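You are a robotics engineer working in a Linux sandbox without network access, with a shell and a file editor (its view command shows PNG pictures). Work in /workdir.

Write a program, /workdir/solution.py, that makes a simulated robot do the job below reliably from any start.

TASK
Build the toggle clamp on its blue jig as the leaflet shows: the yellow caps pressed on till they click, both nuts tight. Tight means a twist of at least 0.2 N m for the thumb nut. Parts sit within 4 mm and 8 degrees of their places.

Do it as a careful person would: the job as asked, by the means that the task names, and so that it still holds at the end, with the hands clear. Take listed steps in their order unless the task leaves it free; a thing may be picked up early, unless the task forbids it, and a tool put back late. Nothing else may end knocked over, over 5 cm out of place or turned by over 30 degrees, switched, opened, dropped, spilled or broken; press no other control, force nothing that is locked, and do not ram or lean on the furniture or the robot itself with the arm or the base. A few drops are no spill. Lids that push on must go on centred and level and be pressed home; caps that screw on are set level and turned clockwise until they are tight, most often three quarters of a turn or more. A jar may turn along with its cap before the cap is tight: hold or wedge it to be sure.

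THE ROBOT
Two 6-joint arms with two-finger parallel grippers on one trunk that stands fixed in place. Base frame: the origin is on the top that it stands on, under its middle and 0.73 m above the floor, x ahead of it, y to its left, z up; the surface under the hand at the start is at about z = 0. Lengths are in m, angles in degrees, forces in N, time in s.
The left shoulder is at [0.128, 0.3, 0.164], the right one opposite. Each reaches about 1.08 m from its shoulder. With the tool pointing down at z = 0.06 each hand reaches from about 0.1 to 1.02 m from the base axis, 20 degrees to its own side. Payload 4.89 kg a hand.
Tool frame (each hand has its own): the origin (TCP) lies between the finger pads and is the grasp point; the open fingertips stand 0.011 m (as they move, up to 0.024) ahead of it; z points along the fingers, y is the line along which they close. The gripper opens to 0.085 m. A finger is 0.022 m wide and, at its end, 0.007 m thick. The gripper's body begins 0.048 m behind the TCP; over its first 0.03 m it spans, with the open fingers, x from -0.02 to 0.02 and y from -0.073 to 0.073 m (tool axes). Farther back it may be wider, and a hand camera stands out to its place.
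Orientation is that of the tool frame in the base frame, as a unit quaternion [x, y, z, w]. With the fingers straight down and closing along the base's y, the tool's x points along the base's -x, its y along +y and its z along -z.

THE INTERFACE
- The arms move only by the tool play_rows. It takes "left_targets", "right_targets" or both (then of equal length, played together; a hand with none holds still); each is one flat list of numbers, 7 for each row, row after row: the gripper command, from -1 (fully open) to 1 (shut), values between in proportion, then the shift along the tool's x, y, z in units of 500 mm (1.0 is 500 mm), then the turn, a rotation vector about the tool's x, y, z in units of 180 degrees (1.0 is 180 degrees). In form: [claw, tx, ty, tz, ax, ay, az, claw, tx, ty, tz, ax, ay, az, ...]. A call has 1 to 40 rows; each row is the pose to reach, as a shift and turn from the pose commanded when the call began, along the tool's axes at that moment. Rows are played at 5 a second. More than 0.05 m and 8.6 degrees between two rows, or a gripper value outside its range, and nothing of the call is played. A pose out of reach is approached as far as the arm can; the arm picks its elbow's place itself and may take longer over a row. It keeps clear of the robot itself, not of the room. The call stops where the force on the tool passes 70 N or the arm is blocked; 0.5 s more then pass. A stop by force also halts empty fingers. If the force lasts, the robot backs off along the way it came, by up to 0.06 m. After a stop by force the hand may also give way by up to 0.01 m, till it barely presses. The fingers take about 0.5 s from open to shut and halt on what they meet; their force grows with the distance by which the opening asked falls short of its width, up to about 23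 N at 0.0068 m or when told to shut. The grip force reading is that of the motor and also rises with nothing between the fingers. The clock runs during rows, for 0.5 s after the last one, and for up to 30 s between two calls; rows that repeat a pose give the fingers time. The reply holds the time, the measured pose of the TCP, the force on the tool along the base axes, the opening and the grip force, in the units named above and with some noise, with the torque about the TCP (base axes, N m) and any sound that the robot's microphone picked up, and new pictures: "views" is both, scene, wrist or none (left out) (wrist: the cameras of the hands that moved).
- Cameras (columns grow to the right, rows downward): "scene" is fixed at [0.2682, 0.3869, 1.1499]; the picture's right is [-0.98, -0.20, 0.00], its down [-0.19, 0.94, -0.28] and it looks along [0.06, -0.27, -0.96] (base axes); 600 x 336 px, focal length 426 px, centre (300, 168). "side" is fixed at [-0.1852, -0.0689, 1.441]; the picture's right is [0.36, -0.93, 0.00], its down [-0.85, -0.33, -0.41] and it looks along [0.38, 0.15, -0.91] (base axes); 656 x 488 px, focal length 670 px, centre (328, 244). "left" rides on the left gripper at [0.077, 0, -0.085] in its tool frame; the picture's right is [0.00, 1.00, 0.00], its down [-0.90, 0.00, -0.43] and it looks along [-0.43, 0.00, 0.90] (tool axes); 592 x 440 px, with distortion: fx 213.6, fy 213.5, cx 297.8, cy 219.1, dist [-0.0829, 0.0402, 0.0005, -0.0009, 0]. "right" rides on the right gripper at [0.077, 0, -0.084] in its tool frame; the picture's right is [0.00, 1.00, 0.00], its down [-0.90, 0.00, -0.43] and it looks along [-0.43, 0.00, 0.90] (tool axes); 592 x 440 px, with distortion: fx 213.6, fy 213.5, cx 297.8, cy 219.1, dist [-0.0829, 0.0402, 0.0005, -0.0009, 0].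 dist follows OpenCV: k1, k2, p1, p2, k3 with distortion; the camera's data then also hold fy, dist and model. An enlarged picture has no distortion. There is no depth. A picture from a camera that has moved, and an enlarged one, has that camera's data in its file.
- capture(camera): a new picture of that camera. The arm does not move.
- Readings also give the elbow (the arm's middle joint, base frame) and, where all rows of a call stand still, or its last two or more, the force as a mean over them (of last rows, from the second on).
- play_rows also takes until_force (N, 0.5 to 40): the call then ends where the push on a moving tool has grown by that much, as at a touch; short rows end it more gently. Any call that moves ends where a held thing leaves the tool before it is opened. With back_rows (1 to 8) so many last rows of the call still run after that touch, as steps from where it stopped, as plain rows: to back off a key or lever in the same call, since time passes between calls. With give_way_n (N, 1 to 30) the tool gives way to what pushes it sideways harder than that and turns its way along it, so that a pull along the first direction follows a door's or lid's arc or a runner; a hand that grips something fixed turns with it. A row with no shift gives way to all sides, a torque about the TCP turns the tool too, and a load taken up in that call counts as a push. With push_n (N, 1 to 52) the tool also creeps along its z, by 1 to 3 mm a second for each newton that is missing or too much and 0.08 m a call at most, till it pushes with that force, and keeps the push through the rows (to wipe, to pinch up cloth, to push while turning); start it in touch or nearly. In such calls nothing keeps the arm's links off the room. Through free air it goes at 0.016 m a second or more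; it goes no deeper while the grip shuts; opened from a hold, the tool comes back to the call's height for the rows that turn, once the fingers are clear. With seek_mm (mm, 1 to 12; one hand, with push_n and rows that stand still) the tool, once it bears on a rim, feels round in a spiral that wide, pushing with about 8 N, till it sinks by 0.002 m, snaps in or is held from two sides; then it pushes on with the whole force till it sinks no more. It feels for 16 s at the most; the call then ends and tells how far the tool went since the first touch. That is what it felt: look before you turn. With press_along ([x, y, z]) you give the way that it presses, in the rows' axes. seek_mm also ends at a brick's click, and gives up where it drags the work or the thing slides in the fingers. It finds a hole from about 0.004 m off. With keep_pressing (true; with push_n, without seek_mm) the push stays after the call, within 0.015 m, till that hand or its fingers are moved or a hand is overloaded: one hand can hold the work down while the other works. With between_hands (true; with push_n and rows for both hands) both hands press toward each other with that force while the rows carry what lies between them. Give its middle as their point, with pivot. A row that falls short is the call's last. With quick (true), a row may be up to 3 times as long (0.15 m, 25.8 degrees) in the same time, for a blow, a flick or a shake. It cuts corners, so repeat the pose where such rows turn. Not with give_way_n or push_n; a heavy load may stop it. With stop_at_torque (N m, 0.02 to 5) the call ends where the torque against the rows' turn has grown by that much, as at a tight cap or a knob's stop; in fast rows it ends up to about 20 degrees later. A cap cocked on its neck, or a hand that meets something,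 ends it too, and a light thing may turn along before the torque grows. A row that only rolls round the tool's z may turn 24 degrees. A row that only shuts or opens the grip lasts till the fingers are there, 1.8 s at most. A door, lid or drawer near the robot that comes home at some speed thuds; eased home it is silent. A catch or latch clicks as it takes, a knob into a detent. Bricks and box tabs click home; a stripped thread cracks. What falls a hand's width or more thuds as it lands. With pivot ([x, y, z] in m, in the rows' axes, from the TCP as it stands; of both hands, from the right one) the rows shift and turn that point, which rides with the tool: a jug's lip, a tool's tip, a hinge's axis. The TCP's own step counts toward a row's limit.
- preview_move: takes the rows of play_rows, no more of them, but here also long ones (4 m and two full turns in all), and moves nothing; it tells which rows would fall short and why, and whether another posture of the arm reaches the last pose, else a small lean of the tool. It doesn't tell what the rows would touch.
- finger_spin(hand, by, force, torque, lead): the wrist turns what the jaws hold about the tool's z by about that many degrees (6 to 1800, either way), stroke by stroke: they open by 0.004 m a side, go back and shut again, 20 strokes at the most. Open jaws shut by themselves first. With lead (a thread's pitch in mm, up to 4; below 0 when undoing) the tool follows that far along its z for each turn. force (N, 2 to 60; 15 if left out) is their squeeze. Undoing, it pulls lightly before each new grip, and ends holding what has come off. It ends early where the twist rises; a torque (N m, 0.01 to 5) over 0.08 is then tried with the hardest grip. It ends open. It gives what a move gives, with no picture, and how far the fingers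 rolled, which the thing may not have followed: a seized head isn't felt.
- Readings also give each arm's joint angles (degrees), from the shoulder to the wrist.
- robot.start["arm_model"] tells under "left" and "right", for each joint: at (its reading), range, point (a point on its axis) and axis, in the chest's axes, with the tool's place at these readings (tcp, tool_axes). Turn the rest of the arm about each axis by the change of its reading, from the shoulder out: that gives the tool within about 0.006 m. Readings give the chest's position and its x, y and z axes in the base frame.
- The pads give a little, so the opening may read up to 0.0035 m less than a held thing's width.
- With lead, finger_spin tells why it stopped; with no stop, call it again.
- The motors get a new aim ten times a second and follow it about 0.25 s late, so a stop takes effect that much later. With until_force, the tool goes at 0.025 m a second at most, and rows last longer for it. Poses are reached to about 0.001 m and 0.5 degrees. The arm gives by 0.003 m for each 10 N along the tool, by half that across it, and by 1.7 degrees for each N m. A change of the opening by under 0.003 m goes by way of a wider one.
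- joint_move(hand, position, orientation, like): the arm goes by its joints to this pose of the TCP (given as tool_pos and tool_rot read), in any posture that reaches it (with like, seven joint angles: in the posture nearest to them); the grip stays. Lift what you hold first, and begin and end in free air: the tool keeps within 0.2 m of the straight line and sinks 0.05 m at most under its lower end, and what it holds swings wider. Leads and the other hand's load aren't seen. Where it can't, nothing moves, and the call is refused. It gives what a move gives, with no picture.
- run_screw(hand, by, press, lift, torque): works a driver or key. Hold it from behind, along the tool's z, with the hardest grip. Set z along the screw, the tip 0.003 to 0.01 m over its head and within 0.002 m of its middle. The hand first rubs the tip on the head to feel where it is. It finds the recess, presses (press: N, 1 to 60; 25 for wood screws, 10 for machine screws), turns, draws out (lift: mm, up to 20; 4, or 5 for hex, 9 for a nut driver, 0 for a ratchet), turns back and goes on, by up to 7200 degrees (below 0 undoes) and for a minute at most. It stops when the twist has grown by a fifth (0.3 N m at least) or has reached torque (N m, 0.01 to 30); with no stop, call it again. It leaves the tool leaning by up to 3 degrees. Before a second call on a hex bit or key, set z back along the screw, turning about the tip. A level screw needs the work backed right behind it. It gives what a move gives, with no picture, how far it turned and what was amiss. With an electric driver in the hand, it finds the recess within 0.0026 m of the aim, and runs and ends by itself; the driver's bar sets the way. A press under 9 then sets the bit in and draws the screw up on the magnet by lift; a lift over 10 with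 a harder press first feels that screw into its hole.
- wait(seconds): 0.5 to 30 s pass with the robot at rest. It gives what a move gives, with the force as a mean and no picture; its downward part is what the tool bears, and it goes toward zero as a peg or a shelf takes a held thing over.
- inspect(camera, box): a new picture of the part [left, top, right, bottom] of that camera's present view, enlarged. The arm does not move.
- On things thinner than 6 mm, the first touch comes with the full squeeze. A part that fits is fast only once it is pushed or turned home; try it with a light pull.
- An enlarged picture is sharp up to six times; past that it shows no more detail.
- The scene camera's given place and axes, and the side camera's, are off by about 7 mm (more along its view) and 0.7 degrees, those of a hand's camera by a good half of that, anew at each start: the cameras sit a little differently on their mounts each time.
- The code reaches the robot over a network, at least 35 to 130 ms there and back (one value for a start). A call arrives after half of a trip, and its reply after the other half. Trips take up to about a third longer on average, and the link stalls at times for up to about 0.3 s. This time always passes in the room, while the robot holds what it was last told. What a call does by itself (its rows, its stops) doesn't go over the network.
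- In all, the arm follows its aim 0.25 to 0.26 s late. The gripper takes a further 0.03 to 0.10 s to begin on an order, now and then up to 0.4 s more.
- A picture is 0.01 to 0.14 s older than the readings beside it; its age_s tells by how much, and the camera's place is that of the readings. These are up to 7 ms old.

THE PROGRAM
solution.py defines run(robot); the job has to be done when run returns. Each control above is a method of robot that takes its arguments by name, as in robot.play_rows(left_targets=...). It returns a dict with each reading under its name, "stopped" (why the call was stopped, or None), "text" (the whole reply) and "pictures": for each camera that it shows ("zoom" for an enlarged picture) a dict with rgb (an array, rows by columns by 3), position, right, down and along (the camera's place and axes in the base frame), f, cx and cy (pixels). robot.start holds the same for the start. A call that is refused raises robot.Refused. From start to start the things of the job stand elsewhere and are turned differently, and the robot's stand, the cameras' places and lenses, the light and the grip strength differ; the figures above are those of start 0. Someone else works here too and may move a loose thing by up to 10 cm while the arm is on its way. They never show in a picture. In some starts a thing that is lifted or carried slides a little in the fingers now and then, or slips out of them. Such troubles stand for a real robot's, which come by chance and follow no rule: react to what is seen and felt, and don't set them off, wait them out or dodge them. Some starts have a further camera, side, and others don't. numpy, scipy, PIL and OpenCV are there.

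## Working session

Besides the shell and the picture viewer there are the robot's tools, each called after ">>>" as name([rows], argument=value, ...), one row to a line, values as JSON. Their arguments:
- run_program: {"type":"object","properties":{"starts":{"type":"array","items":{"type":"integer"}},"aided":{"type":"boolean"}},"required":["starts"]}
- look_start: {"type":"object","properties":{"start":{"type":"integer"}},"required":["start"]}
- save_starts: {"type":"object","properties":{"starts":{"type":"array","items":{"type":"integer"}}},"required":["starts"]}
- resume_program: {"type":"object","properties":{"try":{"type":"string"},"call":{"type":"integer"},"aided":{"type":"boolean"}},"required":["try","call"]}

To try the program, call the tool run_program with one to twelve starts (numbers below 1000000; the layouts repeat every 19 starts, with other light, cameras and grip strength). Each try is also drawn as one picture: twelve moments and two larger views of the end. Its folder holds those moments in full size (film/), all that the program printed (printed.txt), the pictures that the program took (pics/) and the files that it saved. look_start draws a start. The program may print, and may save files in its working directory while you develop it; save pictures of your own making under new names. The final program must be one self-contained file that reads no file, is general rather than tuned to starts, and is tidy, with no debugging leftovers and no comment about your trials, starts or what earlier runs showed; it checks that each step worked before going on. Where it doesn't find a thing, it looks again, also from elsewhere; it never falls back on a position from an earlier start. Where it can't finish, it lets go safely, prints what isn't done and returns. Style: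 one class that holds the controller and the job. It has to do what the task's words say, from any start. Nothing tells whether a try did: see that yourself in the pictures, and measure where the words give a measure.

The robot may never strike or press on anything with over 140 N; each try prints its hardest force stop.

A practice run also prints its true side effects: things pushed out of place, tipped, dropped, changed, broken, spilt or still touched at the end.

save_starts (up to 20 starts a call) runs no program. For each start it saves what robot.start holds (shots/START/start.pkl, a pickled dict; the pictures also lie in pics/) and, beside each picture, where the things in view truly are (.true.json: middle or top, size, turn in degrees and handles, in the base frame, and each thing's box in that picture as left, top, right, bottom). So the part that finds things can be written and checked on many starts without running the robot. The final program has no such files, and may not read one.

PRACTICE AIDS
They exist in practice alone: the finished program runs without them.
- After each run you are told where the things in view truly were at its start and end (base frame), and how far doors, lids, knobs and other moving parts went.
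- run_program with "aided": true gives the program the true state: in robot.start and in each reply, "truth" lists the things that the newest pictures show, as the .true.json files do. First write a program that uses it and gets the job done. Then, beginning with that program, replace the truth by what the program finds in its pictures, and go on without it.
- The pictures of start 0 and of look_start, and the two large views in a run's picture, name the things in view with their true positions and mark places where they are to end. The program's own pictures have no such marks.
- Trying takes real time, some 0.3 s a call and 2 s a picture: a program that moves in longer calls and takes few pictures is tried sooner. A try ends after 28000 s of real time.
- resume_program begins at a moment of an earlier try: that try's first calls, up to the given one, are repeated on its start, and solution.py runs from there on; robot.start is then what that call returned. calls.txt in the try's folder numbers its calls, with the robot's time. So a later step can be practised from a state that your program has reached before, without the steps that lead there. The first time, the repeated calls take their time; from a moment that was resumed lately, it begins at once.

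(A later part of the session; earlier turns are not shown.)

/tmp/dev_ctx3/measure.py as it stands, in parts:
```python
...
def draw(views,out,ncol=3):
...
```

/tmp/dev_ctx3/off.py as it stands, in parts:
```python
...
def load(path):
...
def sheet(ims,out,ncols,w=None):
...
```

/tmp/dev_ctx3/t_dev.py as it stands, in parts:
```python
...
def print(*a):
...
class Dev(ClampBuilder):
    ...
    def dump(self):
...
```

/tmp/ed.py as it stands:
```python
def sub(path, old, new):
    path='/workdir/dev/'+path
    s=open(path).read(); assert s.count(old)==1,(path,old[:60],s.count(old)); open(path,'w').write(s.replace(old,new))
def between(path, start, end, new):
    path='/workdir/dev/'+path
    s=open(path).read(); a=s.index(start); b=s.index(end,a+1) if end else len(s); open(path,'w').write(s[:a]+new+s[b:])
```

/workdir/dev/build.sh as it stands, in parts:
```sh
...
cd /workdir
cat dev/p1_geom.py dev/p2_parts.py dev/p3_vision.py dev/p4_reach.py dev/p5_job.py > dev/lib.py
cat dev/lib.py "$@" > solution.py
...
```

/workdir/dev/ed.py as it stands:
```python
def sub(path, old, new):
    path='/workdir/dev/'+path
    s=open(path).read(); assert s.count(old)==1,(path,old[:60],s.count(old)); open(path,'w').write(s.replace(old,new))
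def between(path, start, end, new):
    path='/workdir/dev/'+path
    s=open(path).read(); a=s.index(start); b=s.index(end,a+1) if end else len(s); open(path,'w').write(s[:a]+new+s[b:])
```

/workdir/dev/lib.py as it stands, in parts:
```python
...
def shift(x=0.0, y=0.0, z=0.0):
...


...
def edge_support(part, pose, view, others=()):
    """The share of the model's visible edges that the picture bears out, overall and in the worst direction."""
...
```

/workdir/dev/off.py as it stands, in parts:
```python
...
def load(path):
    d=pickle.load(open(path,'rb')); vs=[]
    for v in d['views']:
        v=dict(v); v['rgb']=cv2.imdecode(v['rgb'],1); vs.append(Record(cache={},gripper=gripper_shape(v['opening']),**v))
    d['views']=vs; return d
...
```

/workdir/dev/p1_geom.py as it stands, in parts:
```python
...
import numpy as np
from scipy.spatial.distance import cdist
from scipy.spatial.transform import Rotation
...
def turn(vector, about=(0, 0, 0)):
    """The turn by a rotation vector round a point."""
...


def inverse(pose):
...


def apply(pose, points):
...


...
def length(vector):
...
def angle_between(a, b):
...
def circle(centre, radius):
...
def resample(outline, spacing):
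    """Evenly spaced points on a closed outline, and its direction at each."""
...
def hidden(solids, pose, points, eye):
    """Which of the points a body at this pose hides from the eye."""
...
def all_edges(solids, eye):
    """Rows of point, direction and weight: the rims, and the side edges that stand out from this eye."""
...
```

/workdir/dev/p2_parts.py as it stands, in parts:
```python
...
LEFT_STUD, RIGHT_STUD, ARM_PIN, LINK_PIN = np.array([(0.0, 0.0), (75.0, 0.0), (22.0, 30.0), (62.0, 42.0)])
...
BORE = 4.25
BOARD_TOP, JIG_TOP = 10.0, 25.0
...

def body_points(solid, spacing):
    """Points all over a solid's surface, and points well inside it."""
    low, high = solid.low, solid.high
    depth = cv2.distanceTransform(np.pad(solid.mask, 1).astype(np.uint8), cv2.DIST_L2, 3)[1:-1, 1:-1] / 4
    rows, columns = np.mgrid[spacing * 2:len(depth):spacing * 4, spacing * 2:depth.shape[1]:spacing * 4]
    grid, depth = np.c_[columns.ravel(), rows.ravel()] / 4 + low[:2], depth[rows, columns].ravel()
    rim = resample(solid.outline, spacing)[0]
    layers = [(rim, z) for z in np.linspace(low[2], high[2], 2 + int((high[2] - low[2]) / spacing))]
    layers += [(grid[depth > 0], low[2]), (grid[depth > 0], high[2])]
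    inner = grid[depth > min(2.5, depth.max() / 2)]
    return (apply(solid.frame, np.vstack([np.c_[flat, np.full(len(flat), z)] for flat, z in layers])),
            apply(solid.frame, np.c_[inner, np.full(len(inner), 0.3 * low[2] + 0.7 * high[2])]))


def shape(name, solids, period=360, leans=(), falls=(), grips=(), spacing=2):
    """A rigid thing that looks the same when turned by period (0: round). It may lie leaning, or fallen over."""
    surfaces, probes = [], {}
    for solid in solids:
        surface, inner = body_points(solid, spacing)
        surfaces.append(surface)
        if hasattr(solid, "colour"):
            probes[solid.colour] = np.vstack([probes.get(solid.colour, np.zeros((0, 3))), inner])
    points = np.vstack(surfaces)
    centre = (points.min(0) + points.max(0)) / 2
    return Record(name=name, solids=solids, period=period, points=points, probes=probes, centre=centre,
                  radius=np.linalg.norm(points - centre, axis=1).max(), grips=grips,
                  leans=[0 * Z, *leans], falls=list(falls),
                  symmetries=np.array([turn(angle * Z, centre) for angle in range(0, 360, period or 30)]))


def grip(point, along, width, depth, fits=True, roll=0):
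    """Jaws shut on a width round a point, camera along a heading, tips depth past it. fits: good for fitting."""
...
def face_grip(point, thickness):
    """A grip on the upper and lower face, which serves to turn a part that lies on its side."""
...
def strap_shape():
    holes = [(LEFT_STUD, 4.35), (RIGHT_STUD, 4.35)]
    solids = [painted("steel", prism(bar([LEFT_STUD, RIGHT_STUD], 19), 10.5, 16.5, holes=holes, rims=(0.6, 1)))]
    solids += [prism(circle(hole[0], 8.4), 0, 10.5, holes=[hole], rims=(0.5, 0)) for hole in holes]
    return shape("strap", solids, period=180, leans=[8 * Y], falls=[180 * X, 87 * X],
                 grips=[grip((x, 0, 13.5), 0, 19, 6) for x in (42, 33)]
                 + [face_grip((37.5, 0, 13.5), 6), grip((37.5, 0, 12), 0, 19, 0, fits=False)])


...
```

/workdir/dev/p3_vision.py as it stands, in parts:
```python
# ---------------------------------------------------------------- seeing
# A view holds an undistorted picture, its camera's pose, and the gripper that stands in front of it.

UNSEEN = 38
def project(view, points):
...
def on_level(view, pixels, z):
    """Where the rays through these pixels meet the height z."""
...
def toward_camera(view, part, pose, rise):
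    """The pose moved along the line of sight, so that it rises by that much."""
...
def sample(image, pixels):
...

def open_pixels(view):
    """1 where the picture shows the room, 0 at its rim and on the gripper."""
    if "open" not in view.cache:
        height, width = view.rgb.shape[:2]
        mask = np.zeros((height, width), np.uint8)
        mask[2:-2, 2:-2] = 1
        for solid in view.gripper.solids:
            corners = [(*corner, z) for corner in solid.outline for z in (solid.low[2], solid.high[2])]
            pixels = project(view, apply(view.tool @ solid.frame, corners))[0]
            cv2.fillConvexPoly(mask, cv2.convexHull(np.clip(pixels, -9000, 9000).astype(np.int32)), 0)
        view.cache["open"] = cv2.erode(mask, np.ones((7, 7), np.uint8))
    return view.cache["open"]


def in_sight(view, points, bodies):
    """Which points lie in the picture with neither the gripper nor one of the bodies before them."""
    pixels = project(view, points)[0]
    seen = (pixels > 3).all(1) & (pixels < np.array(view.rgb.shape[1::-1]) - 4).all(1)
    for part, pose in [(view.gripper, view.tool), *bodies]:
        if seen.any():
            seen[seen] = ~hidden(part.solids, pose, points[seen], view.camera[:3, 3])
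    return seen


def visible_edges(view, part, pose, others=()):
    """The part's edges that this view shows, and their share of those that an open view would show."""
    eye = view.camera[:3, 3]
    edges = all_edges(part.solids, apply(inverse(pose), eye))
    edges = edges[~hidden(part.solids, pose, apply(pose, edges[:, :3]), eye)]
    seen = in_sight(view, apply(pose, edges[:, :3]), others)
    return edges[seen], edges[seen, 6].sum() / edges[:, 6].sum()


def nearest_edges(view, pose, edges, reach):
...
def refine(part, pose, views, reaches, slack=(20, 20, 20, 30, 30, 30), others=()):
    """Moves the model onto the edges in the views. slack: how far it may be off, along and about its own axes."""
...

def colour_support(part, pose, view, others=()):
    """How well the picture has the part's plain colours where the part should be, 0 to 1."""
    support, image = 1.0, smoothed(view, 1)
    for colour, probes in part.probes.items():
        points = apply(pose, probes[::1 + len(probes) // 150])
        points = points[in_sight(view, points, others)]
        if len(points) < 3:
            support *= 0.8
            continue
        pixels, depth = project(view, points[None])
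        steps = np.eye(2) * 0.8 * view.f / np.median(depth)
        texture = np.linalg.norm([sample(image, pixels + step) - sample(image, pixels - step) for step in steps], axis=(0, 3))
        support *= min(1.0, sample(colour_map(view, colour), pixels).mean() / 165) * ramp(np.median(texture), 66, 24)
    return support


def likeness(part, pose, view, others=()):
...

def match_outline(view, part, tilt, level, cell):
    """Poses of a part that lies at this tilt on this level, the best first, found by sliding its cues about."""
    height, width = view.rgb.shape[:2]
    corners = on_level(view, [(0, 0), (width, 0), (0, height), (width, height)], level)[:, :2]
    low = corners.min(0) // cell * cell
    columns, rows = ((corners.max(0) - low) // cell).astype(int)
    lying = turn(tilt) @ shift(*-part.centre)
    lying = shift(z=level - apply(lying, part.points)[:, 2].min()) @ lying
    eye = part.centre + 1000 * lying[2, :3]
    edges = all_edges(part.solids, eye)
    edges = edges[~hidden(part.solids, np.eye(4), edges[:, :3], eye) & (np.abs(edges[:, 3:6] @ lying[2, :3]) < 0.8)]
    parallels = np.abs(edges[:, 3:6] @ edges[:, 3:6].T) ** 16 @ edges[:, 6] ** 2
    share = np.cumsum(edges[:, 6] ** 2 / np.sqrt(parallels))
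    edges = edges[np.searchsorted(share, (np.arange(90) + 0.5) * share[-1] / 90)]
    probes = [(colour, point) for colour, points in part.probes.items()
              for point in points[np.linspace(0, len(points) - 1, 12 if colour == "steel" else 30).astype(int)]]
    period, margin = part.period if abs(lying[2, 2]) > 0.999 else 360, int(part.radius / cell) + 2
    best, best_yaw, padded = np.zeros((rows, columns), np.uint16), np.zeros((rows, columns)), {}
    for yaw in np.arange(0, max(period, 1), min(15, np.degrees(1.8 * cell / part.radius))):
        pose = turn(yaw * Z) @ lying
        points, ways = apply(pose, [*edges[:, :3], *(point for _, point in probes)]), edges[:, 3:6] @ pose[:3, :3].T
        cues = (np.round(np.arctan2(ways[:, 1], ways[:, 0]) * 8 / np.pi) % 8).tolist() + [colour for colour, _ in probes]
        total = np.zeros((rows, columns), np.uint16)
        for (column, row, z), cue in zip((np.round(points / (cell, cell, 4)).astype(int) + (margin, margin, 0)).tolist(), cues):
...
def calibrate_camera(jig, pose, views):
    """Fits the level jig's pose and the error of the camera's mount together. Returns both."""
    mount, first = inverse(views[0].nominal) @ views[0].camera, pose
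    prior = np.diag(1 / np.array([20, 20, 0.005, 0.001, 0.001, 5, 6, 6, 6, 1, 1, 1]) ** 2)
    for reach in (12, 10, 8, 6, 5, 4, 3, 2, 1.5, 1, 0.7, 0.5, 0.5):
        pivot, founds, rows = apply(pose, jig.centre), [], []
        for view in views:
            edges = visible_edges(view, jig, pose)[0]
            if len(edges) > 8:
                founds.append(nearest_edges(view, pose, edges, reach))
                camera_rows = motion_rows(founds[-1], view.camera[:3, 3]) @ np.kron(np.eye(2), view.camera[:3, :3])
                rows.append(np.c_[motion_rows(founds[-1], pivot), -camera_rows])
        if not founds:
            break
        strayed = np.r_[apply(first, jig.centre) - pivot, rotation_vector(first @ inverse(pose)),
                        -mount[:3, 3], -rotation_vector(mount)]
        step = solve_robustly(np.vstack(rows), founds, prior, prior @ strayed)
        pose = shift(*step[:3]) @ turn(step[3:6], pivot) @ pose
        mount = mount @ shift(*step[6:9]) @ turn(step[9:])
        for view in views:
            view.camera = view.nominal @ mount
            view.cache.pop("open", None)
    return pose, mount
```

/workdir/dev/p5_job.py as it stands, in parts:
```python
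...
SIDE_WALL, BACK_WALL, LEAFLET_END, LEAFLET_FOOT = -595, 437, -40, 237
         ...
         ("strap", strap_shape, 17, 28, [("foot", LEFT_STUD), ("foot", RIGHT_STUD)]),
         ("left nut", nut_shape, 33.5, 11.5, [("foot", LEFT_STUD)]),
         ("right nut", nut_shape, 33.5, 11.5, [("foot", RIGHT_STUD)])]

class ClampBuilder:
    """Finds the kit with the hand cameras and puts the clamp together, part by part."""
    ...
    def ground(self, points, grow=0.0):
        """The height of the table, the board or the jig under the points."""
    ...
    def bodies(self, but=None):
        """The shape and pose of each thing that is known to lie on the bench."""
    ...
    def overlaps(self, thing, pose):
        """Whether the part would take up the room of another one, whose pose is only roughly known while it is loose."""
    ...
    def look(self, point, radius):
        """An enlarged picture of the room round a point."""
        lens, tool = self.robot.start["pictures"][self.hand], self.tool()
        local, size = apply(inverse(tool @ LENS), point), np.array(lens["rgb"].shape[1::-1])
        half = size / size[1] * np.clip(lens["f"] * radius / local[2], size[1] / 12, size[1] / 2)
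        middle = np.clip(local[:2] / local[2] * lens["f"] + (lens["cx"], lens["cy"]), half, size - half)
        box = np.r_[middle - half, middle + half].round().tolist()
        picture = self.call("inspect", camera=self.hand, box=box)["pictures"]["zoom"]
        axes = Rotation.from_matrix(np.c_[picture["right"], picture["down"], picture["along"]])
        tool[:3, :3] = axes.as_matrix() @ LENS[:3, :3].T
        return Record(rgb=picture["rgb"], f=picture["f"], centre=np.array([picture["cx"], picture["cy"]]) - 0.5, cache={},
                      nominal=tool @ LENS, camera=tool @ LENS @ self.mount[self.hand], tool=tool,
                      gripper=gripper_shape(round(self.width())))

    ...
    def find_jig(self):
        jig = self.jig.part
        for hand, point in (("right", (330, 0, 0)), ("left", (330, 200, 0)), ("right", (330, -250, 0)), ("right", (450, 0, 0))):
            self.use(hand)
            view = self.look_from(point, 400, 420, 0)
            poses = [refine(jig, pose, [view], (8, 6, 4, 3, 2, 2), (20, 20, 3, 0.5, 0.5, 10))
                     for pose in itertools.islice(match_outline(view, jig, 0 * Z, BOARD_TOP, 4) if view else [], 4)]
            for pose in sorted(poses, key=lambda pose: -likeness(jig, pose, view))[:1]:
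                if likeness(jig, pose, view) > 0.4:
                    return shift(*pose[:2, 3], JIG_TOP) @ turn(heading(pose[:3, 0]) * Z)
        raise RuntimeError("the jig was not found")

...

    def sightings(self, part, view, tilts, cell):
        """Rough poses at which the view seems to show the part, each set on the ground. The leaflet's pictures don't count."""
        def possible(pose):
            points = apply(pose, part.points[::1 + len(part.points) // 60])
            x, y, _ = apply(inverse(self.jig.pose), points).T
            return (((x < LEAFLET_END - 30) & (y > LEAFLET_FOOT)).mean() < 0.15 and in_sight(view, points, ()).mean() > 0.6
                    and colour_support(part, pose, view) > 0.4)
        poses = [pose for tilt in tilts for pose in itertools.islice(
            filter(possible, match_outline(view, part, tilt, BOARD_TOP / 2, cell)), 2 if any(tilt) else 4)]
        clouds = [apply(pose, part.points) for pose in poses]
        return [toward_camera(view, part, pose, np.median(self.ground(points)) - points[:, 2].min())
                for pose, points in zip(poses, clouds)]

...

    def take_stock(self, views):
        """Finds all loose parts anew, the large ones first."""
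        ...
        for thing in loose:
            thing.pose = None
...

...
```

```bash
cd /workdir/dev; export OMP_NUM_THREADS=1; mkdir -p ../tmp/bak4; cp p?_*.py ../tmp/bak4/; cat > e1.py <<'E'
from ed import *
between('p2_parts.py','def body_points','def shape(','''def body_points(solid, spacing):
    """Points all over a solid's surface, and rows of point and normal for its faces, well away from their rims."""
    low, high = solid.low, solid.high
    depth = cv2.distanceTransform(np.pad(solid.mask, 1).astype(np.uint8), cv2.DIST_L2, 3)[1:-1, 1:-1] / 4
    rows, columns = np.mgrid[spacing * 2:len(depth):spacing * 4, spacing * 2:depth.shape[1]:spacing * 4]
    grid, depth = np.c_[columns.ravel(), rows.ravel()] / 4 + low[:2], depth[rows, columns].ravel()
    (rim, ways), inner = resample(solid.outline, spacing), grid[depth > min(2.5, depth.max() / 2)]

    def layer(points, z):
        return apply(solid.frame, np.c_[points, np.full(len(points), z)])
    surface = [layer(rim, z) for z in np.linspace(low[2], high[2], 2 + int((high[2] - low[2]) / spacing))]
    surface += [layer(grid[depth > 0], z) for z in (low[2], high[2])]
    outward = np.sign(cv2.contourArea(solid.outline.astype(np.float32), oriented=True)) * np.cross(np.c_[ways, 0 * ways[:, 0]], Z)
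    faces = [(layer(inner, high[2]), Z), (layer(inner, low[2]), -Z), (layer(rim, (low[2] + high[2]) / 2), outward)]
    return np.vstack(surface), np.vstack([np.c_[points, np.broadcast_to(normals @ solid.frame[:3, :3].T, points.shape)]
                                          for points, normals in faces])


''')
sub('p2_parts.py','''        surface, inner = body_points(solid, spacing)''','''        surface, faces = body_points(solid, spacing)''')
sub('p2_parts.py','''            probes[solid.colour] = np.vstack([probes.get(solid.colour, np.zeros((0, 3))), inner])''','''            probes[solid.colour] = faces''')
sub('p2_parts.py','''    holes = [(LEFT_STUD, 4.35), (RIGHT_STUD, 4.35)]''','''    holes = [(LEFT_STUD, BORE), (RIGHT_STUD, BORE)]''')
sub('p2_parts.py','19), 10.5, 16.5, holes','19), 10.2, 16.2, holes')
sub('p2_parts.py','circle(hole[0], 8.4), 0, 10.5,','circle(hole[0], 8), 0.4, 10.2,')
sub('p2_parts.py','grip((x, 0, 13.5), 0, 19, 6)','grip((x, 0, 13.2), 0, 19, 6)')
sub('p2_parts.py','face_grip((37.5, 0, 13.5), 6), grip((37.5, 0, 12)','face_grip((37.5, 0, 13.2), 6), grip((37.5, 0, 11.7)')
sub('p5_job.py','nut_shape, 33.5, 11.5, [("foot", LEFT','nut_shape, 33.2, 11.8, [("foot", LEFT')
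sub('p5_job.py','nut_shape, 33.5, 11.5, [("foot", RIGHT','nut_shape, 33.2, 11.8, [("foot", RIGHT')

# vision
sub('p3_vision.py','''# A view holds an undistorted picture, its camera's pose, and the gripper that stands in front of it.
''','''# A view holds an undistorted picture, its camera's pose, the gripper that stands in front of it,
# and the known bodies whose edges are not to be taken for those of another part.
''')
between('p3_vision.py','def open_pixels','def visible_edges','''def open_pixels(view):
    """1 where the picture shows the room, 0 at its rim, on the gripper and on the edges of the known bodies."""
    if "open" not in view.cache:
        height, width = view.rgb.shape[:2]
        mask, eye = np.zeros((height, width), np.uint8), view.camera[:3, 3]
        mask[2:-2, 2:-2] = 1
        for solid in view.gripper.solids:
            corners = [(*corner, z) for corner in solid.outline for z in (solid.low[2], solid.high[2])]
            pixels = project(view, apply(view.tool @ solid.frame, corners))[0]
            cv2.fillConvexPoly(mask, cv2.convexHull(np.clip(pixels, -9000, 9000).astype(np.int32)), 0)
        mask = cv2.erode(mask, np.ones((7, 7), np.uint8))
        for part, pose in view.known:
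            edges = all_edges(part.solids, apply(inverse(pose), eye))
            edges = edges[in_sight(view, apply(pose, edges[:, :3]), view.known)]
            (starts, depths), (ends, _) = (project(view, apply(pose, edges[:, :3] + reach * edges[:, 3:6])) for reach in (-2, 2))
            for start, end, depth in zip(starts.round().astype(int).tolist(), ends.round().astype(int).tolist(), depths):
                cv2.line(mask, start, end, 0, int(2.5 + view.f / depth))
        view.cache["open"] = mask
    return view.cache["open"]


def in_sight(view, points, bodies):
    """Which points lie in the picture with neither the gripper nor one of the bodies before them."""
    pixels = project(view, points)[0]
    seen = (pixels > 3).all(1) & (pixels < np.array(view.rgb.shape[1::-1]) - 4).all(1)
    for part, pose in [(view.gripper, view.tool), *bodies]:
        if seen.any():
            seen[seen] = ~hidden(part.solids, pose, points[seen], view.camera[:3, 3])
    return seen


''')
sub('p3_vision.py','''    seen = in_sight(view, apply(pose, edges[:, :3]), others)
    return''','''    seen = in_sight(view, apply(pose, edges[:, :3]), others)
    if view.known:
        seen &= sample(open_pixels(view), project(view, apply(pose, edges[None, :, :3]))[0])[0] > 0
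    return''')
sub('p3_vision.py','''def colour_support(part, pose, view, others=()):''','''def upper_faces(probes, pose, count):
    """Points on the faces that lie uppermost, where steel mirrors nothing colourful."""
    upward = probes[:, 3:] @ pose[2, :3]
    points = probes[upward > 0.8 * upward.max(), :3]
    return points[np.linspace(0, len(points) - 1, count).astype(int)]


def colour_support(part, pose, view, others=()):''')
sub('p3_vision.py','''        points = apply(pose, probes[::1 + len(probes) // 150])
''','''        points = apply(pose, upper_faces(probes, pose, 100))
''')
sub('p3_vision.py','if len(points) < 3:\n            support','if len(points) < 8:\n            support')
sub('p3_vision.py','''def match_outline(view, part, tilt, level, cell):
    """Poses of a part that lies at this tilt on this level, the best first, found by sliding its cues about."""
    height, width = view.rgb.shape[:2]
    corners = on_level(view, [(0, 0), (width, 0), (0, height), (width, height)], level)[:, :2]
    low = corners.min(0) // cell * cell
    columns, rows = ((corners.max(0) - low) // cell).astype(int)
''','''def match_outline(view, part, tilt, scope):
    """Poses of a part that lies at this tilt within the scope, the best first, found by sliding its cues about."""
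    (height, width), level, cell = view.rgb.shape[:2], scope.middle[2], scope.cell
    corners = on_level(view, [(0, 0), (width, 0), (0, height), (width, height)], level)[:, :2]
    corners = np.clip(corners, scope.middle[:2] - scope.reach, scope.middle[:2] + scope.reach)
    low = corners.min(0) // cell * cell
    columns, rows = ((corners.max(0) - low) // cell).astype(int)
    if min(columns, rows) * cell < 40:
        return
''')
sub('p3_vision.py','''    probes = [(colour, point) for colour, points in part.probes.items()
              for point in points[np.linspace(0, len(points) - 1, 12 if colour == "steel" else 30).astype(int)]]''',
'''    probes = [(colour, point) for colour, faces in part.probes.items()
              for point in upper_faces(faces, lying, 12 if colour == "steel" else 30)]''')
sub('p3_vision.py','''def match_outline(''','''def scope_round(middle, reach, cell):
    """Where a search looks: on the level of a point and this far round it, in steps of cell."""
    return Record(middle=np.array(middle, float), reach=reach, cell=cell)


def all_tilts(part):
    """Tilts that are spread evenly over all ways in which a part can lie."""
    angles = np.linspace(0, 180, 9) if part.period == 0 else np.degrees(np.arccos(np.linspace(1, -1, 56)))
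    return [apply(turn(137.5 * index * Z), angle * X) for index, angle in enumerate(angles)]


def match_outline(''')
sub('p3_vision.py','''            view.cache.pop("open", None)
''','')

sub('p5_job.py','cache={},\n','cache={}, known=[],\n')
sub('p5_job.py','''itertools.islice(match_outline(view, jig, 0 * Z, BOARD_TOP, 4) if view else [], 4)]''','''itertools.islice(match_outline(view, jig, 0 * Z, scope) if view else [], 4)]''')
sub('p5_job.py','''        jig = self.jig.part
        for hand, point in''','''        jig, scope = self.jig.part, scope_round((0, 0, BOARD_TOP), np.inf, 4)
        for hand, point in''')
between('p5_job.py','    def sightings','    def take_stock','''    def discount_fitted(self, views):
        """Keeps the edges of the jig and the fitted parts from being taken for a loose part's in these views."""
        for view in views:
            if not view.known:
                view.known, view.cache = [(thing.part, thing.pose) for thing in self.named.values() if thing.fitted], {}

    def sightings(self, part, view, tilts, scope):
        """Rough poses at which the view seems to show the part, each set down. The leaflet's pictures don't count."""
        def possible(pose):
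            points = apply(pose, part.points[::1 + len(part.points) // 60])
            x, y, _ = apply(inverse(self.jig.pose), points).T
            return (((x < LEAFLET_END - 30) & (y > LEAFLET_FOOT)).mean() < 0.15 and in_sight(view, points, ()).mean() > 0.6
                    and colour_support(part, pose, view) > 0.4)
        poses = [pose for tilt in tilts for pose in itertools.islice(
            filter(possible, match_outline(view, part, tilt, scope)), 1 if len(tilts) > 20 else 2 if any(tilt) else 4)]
        return [toward_camera(view, part, pose, self.misfit(part, pose)) for pose in poses]

    def misfit(self, part, pose):
        """How far a part would have to rise, or to sink (below zero), to rest on the ground or on the clamp."""
        points = apply(pose, part.points)
        sunk, afloat = (self.ground(points, -3) - points[:, 2]).max(), (points[:, 2] - self.ground(points, 3)).min()
        if afloat > 0 and self.ground(points).max() == JIG_TOP:
            rests = np.vstack([apply(thing.pose, thing.part.points) for thing in self.named.values() if thing.fitted])
            afloat = min(afloat, cKDTree(points).query(rests[rests[:, 2] > JIG_TOP + 1])[0].min() - 1.5)
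        return max(0.0, sunk) - max(0.0, afloat)

    def credit(self, thing, pose, views):
        """How well the views bear out this pose of a loose part, and whether the part could lie like that."""
        if self.overlaps(thing, pose):
            return 0.0
        doubt = 1 + (self.misfit(thing.part, pose) / (12 if len(views) == 1 else 5)) ** 2
        return np.mean([likeness(thing.part, pose, view, view.known[1:]) for view in views]) / doubt

    def candidates(self, part, view, views, stage):
        """Poses of a part that a view suggests, each with its likeness in all views that show it.

        The stages try the part upright, then fallen over, then at any tilt on the jig, then at any tilt anywhere.
        """
        def fitted(pose, view):
            return refine(part, pose, [view], (5, 4, 3, 2, 1.5, 1), (10, 10, 3, 10, 10, 10))
        if (part.name, stage) not in view.cache:
            view.cache[part.name, stage] = found = []
            tilts = [part.leans, part.falls, all_tilts(part), all_tilts(part)][stage]
            scope = scope_round(apply(self.jig.pose, (30, 37, 6)), 175, 2.5) if stage == 2 else scope_round(5 * Z, np.inf, 2.5)
            for pose in self.sightings(part, view, tilts, scope):
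                pose = fitted(pose, view)
                if likeness(part, pose, view) > 0.25:
                    pose = fitted(toward_camera(view, part, pose, self.misfit(part, pose)), view)
                    scores = [likeness(part, pose, view, view.known[1:])]
                    scores += [likeness(part, fitted(pose, other), other, view.known[1:]) for other in views
                               if other is not view and visible_edges(other, part, pose)[1] > 0.8] or [0.7 * scores[0]]
                    found.append((pose, np.mean(scores) / (1 + (self.misfit(part, pose) / 12) ** 2)))
        return view.cache[part.name, stage]

    def search(self, thing, views):
        """The likeliest pose of a loose part in wide views, or None."""
        part, best, best_score = thing.part, None, 0.25
        self.discount_fitted(views)
        for stage, view in itertools.product(range(4), views):
            if best_score > (0.65, 0.5, 0.42, 0.35)[stage]:
                break
            for pose, score in self.candidates(part, view, views, stage):
                refuted = sum(seen is part and length(apply(pose, part.centre) - at) < 25 for seen, at in self.mirages)
                score *= (0.85 if stage else 1) * 0.6 ** refuted
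                if score > best_score and not self.overlaps(thing, pose):
                    best, best_score = pose, score
        return best

''')
sub('p1_geom.py','from scipy.spatial.distance','from scipy.spatial import cKDTree\nfrom scipy.spatial.distance')
E
python3 e1.py; ./build.sh; sed -i 's/Record(cache={},gripper/Record(cache={},known=[],gripper/' off.py
cat > o_x.py <<'E'
from off import *
d=load('../runs/019_start0/views.pkl'); V=d['views']
b=ClampBuilder(Record(start=pickle.load(open('../shots/0/start.pkl','rb')))); b.jig.pose=d['jig']
st=d['states'][324]
for n,(p,f) in st['things'].items(): b.named[n].pose,b.named[n].fitted=p,f
t=b.named['strap']; part=t.part; t.pose=None
print([(v.index,v.tag) for v in V[56:80]])
for idx in ([57],[59,60,61,62,63,64],[66,67,68,69,70,71],[73,74,75,76,77,78]):
    views=[V[i] for i in idx]; t0=time.time(); p=b.search(t,views)
    print(idx,time.time()-t0,p is not None and (apply(p,part.centre),p[2,:3]))
    C=sorted([(round(c[1],2),k[1],v.index,apply(c[0],part.centre).round().tolist(),round(angle_between(c[0][:3,2],Z))) for v in views for k in v.cache if k[0]=='strap' for c in v.cache[k]],reverse=True)
    print('  ',C[:7])
b.discount_fitted([V[56],V[58]])
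sheet([V[i].rgb//(2-open_pixels(V[i]))[...,None] for i in (56,57,58,59)],'../tmp/a.png',2)
E
python3 o_x.py
```

```text
[(56, 'examine'), (57, 'locate'), (58, 'examine'), (59, 'survey'), (60, 'survey'), (61, 'survey'), (62, 'survey'), (63, 'survey'), (64, 'survey'), (65, 'examine'), (66, 'survey'), (67, 'survey'), (68, 'survey'), (69, 'survey'), (70, 'survey'), (71, 'survey'), (72, 'examine'), (73, 'survey'), (74, 'survey'), (75, 'survey'), (76, 'survey'), (77, 'survey'), (78, 'survey'), (79, 'examine')]
[57] 28.34106683731079 (array([224.93,  59.44,  43.14]), array([ 0.7 , -0.7 ,  0.12]))Traceback (most recent call last):
  File "/workdir/dev/o_x.py", line 11, in <module>
    C=sorted([(round(c[1],2),k[1],v.index,apply(c[0],part.centre).round().tolist(),round(angle_between(c[0][:3,2],Z))) for v in views for k in v.cache if k[0]=='strap' for c in v.cache[k]],reverse=True)
                                                                                                                                                          ~^^^
TypeError: 'int' object is not subscriptable
```

View /workdir/tmp/a.png

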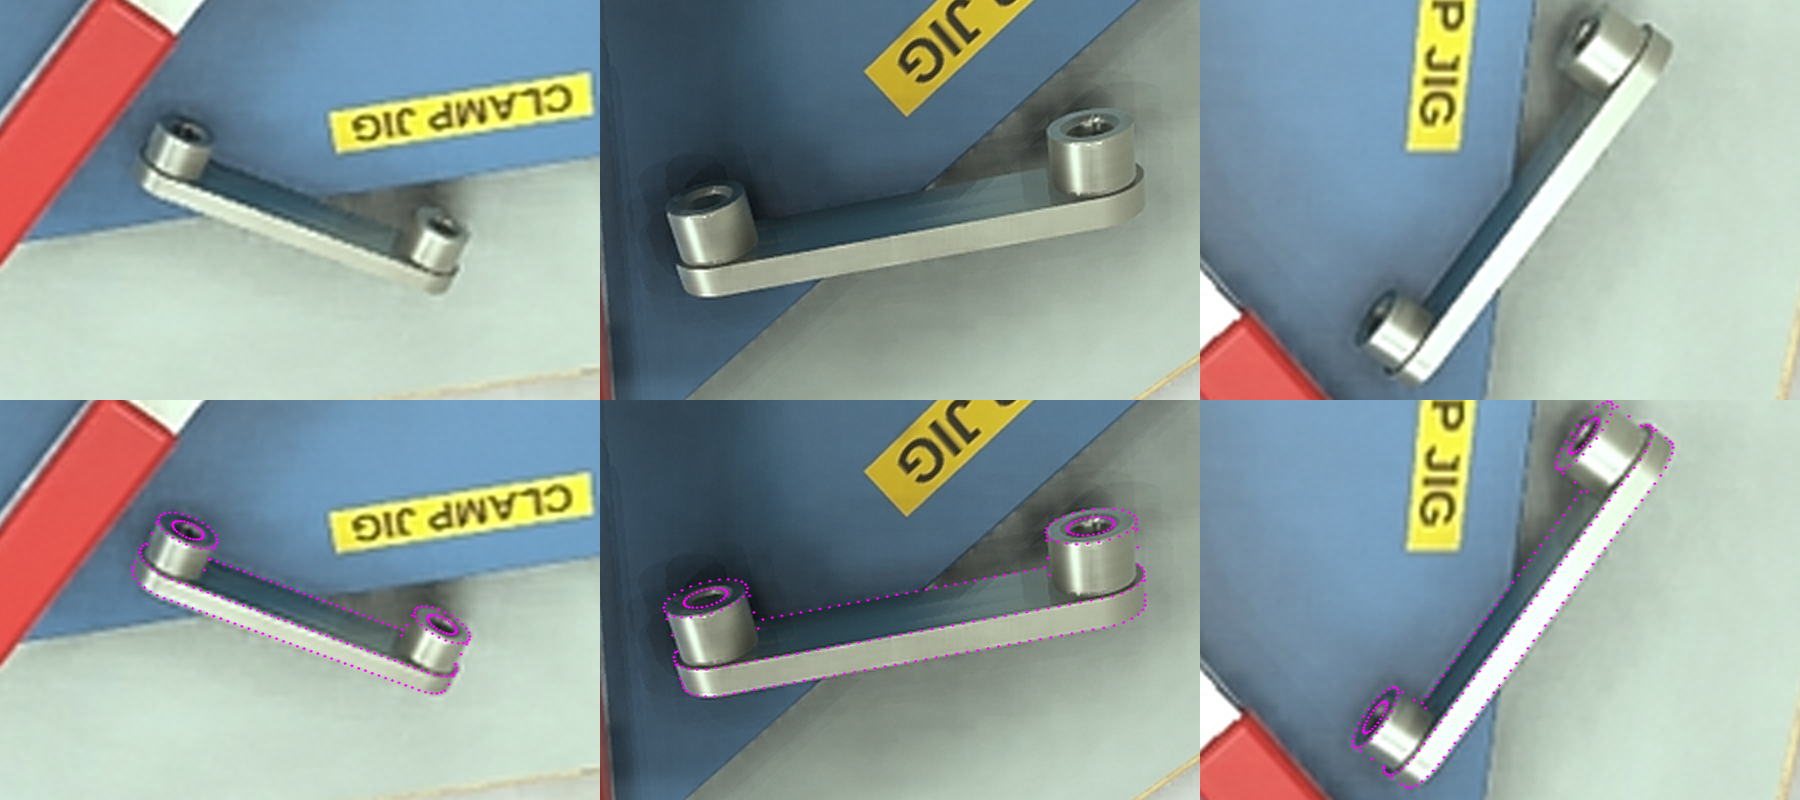

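```bash
cd /workdir/dev; export OMP_NUM_THREADS=1; sed -i "s/if k\[0\]=='strap'/if isinstance(k,tuple) and k[0]=='strap'/" o_x.py; cat >> o_x.py <<'E'
p=shift(456.25,80.75,34.6)@turn(-122*Z)@turn(270*X)
for i in (57,58,59,60,62):
    v=V[i]; q=refine(part,p,[v],(3,2,1.5,1,0.7),(2,2,2,3,3,3)); print(i,apply(q,part.centre),edge_support(part,q,v),colour_support(part,q,v),visible_edges(v,part,q)[1],b.misfit(part,q))
E
python3 o_x.py
```

```text
[(56, 'examine'), (57, 'locate'), (58, 'examine'), (59, 'survey'), (60, 'survey'), (61, 'survey'), (62, 'survey'), (63, 'survey'), (64, 'survey'), (65, 'examine'), (66, 'survey'), (67, 'survey'), (68, 'survey'), (69, 'survey'), (70, 'survey'), (71, 'survey'), (72, 'examine'), (73, 'survey'), (74, 'survey'), (75, 'survey'), (76, 'survey'), (77, 'survey'), (78, 'survey'), (79, 'examine')]
[57] 25.145652055740356 (array([224.93,  59.44,  43.14]), array([ 0.7 , -0.7 ,  0.12]))
   [(np.float64(0.54), 2, 57, [225.0, 59.0, 43.0], 83), (np.float64(0.5), 2, 57, [226.0, 34.0, 50.0], 83), (np.float64(0.5), 2, 57, [224.0, 93.0, 35.0], 83), (np.float64(0.49), 2, 57, [229.0, 117.0, 58.0], 100), (np.float64(0.41), 2, 57, [224.0, 62.0, 34.0], 88), (np.float64(0.4), 2, 57, [425.0, 47.0, 56.0], 43), (np.float64(0.39), 2, 57, [450.0, 73.0, 49.0], 62)]
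[59, 60, 61, 62, 63, 64] 51.55609941482544 (array([223.38,  68.24,  24.16]), array([ 0.07, -0.94,  0.34]))
   [(np.float64(0.56), 2, 59, [444.0, 48.0, 39.0], 88), (np.float64(0.56), 2, 59, [223.0, 68.0, 24.0], 70), (np.float64(0.54), 2, 59, [224.0, 76.0, 26.0], 71), (np.float32(0.5), 2, 59, [292.0, 76.0, 62.0], 78), (np.float64(0.49), 2, 59, [231.0, 71.0, 23.0], 110), (np.float64(0.49), 2, 59, [230.0, 90.0, 31.0], 72), (np.float64(0.48), 2, 59, [447.0, 40.0, 58.0], 110)]
[66, 67, 68, 69, 70, 71] 30.1118426322937 (array([228.04,  32.76,  50.  ]), array([-0.83,  0.55,  0.09]))
   [(np.float64(0.51), 2, 66, [228.0, 33.0, 50.0], 85), (np.float64(0.51), 2, 66, [222.0, 56.0, 35.0], 61), (np.float64(0.48), 2, 66, [233.0, 92.0, 57.0], 99), (np.float64(0.47), 2, 66, [224.0, 59.0, 30.0], 87), (np.float64(0.46), 2, 66, [229.0, 20.0, 55.0], 83), (np.float64(0.46), 2, 66, [224.0, 61.0, 23.0], 88), (np.float64(0.46), 2, 66, [220.0, 63.0, 32.0], 67)]
[73, 74, 75, 76, 77, 78] 26.79031467437744 (array([225.36,  72.25,  25.5 ]), array([-0.2 ,  0.96,  0.19]))
   [(np.float64(0.54), 2, 73, [225.0, 72.0, 26.0], 79), (np.float64(0.5), 2, 73, [224.0, 71.0, 22.0], 78), (np.float64(0.49), 2, 73, [246.0, 105.0, 49.0], 118), (np.float64(0.48), 2, 73, [266.0, 116.0, 70.0], 64), (np.float64(0.44), 2, 73, [445.0, 47.0, 45.0], 70), (np.float64(0.44), 2, 73, [440.0, 46.0, 48.0], 88), (np.float64(0.44), 2, 73, [224.0, 72.0, 24.0], 62)]
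57 [443.65  44.69  34.71] 0.6391757890377368 1.0 0.9271844660194175 -0.035514207822970434
58 [443.73  44.34  34.16] 0.724457517827269 1.0 0.9902912621359222 0.6519661360888271
59 [443.58  44.57  34.76] 0.6140262997161072 1.0 0.9505428226779254 -0.23155787850254939
60 [443.36  44.46  34.92] 0.7005100154877262 1.0 0.4922062350119905 -0.3819432589380156
62 [443.3   44.9   34.98] 0.5386337090506227 1.0 0.9529553679131485 -0.33597567629729497
```

```bash
cd /workdir/dev; export OMP_NUM_THREADS=1; cat >> o_x.py <<'E'
out=[]
for v in V:
    for k in v.cache:
        if isinstance(k,tuple) and k[0]=='strap': out+=[(v.index,c[0],c[1]) for c in v.cache[k]]
pickle.dump(out,open('../tmp/cands.pkl','wb'))
out.sort(key=lambda c:-c[2]); ims=[]
for i,p,s in out[:15]:
    v=V[i]; c=project(v,apply(p,part.centre))[0].astype(int); k=3
    im=np.pad(draw(v,[(part,p)],k=k),((200,200),(200,200),(0,0))); im=im[c[1]*k+20:c[1]*k+380,c[0]*k+20:c[0]*k+380].copy(); cv2.putText(im,f'{i} {s:.2f}',(5,18),0,0.6,(255,0,0),2); ims.append(im)
sheet(ims,'../tmp/b.png',5)
E
python3 o_x.py >/dev/null
```

```text
(no output)
```

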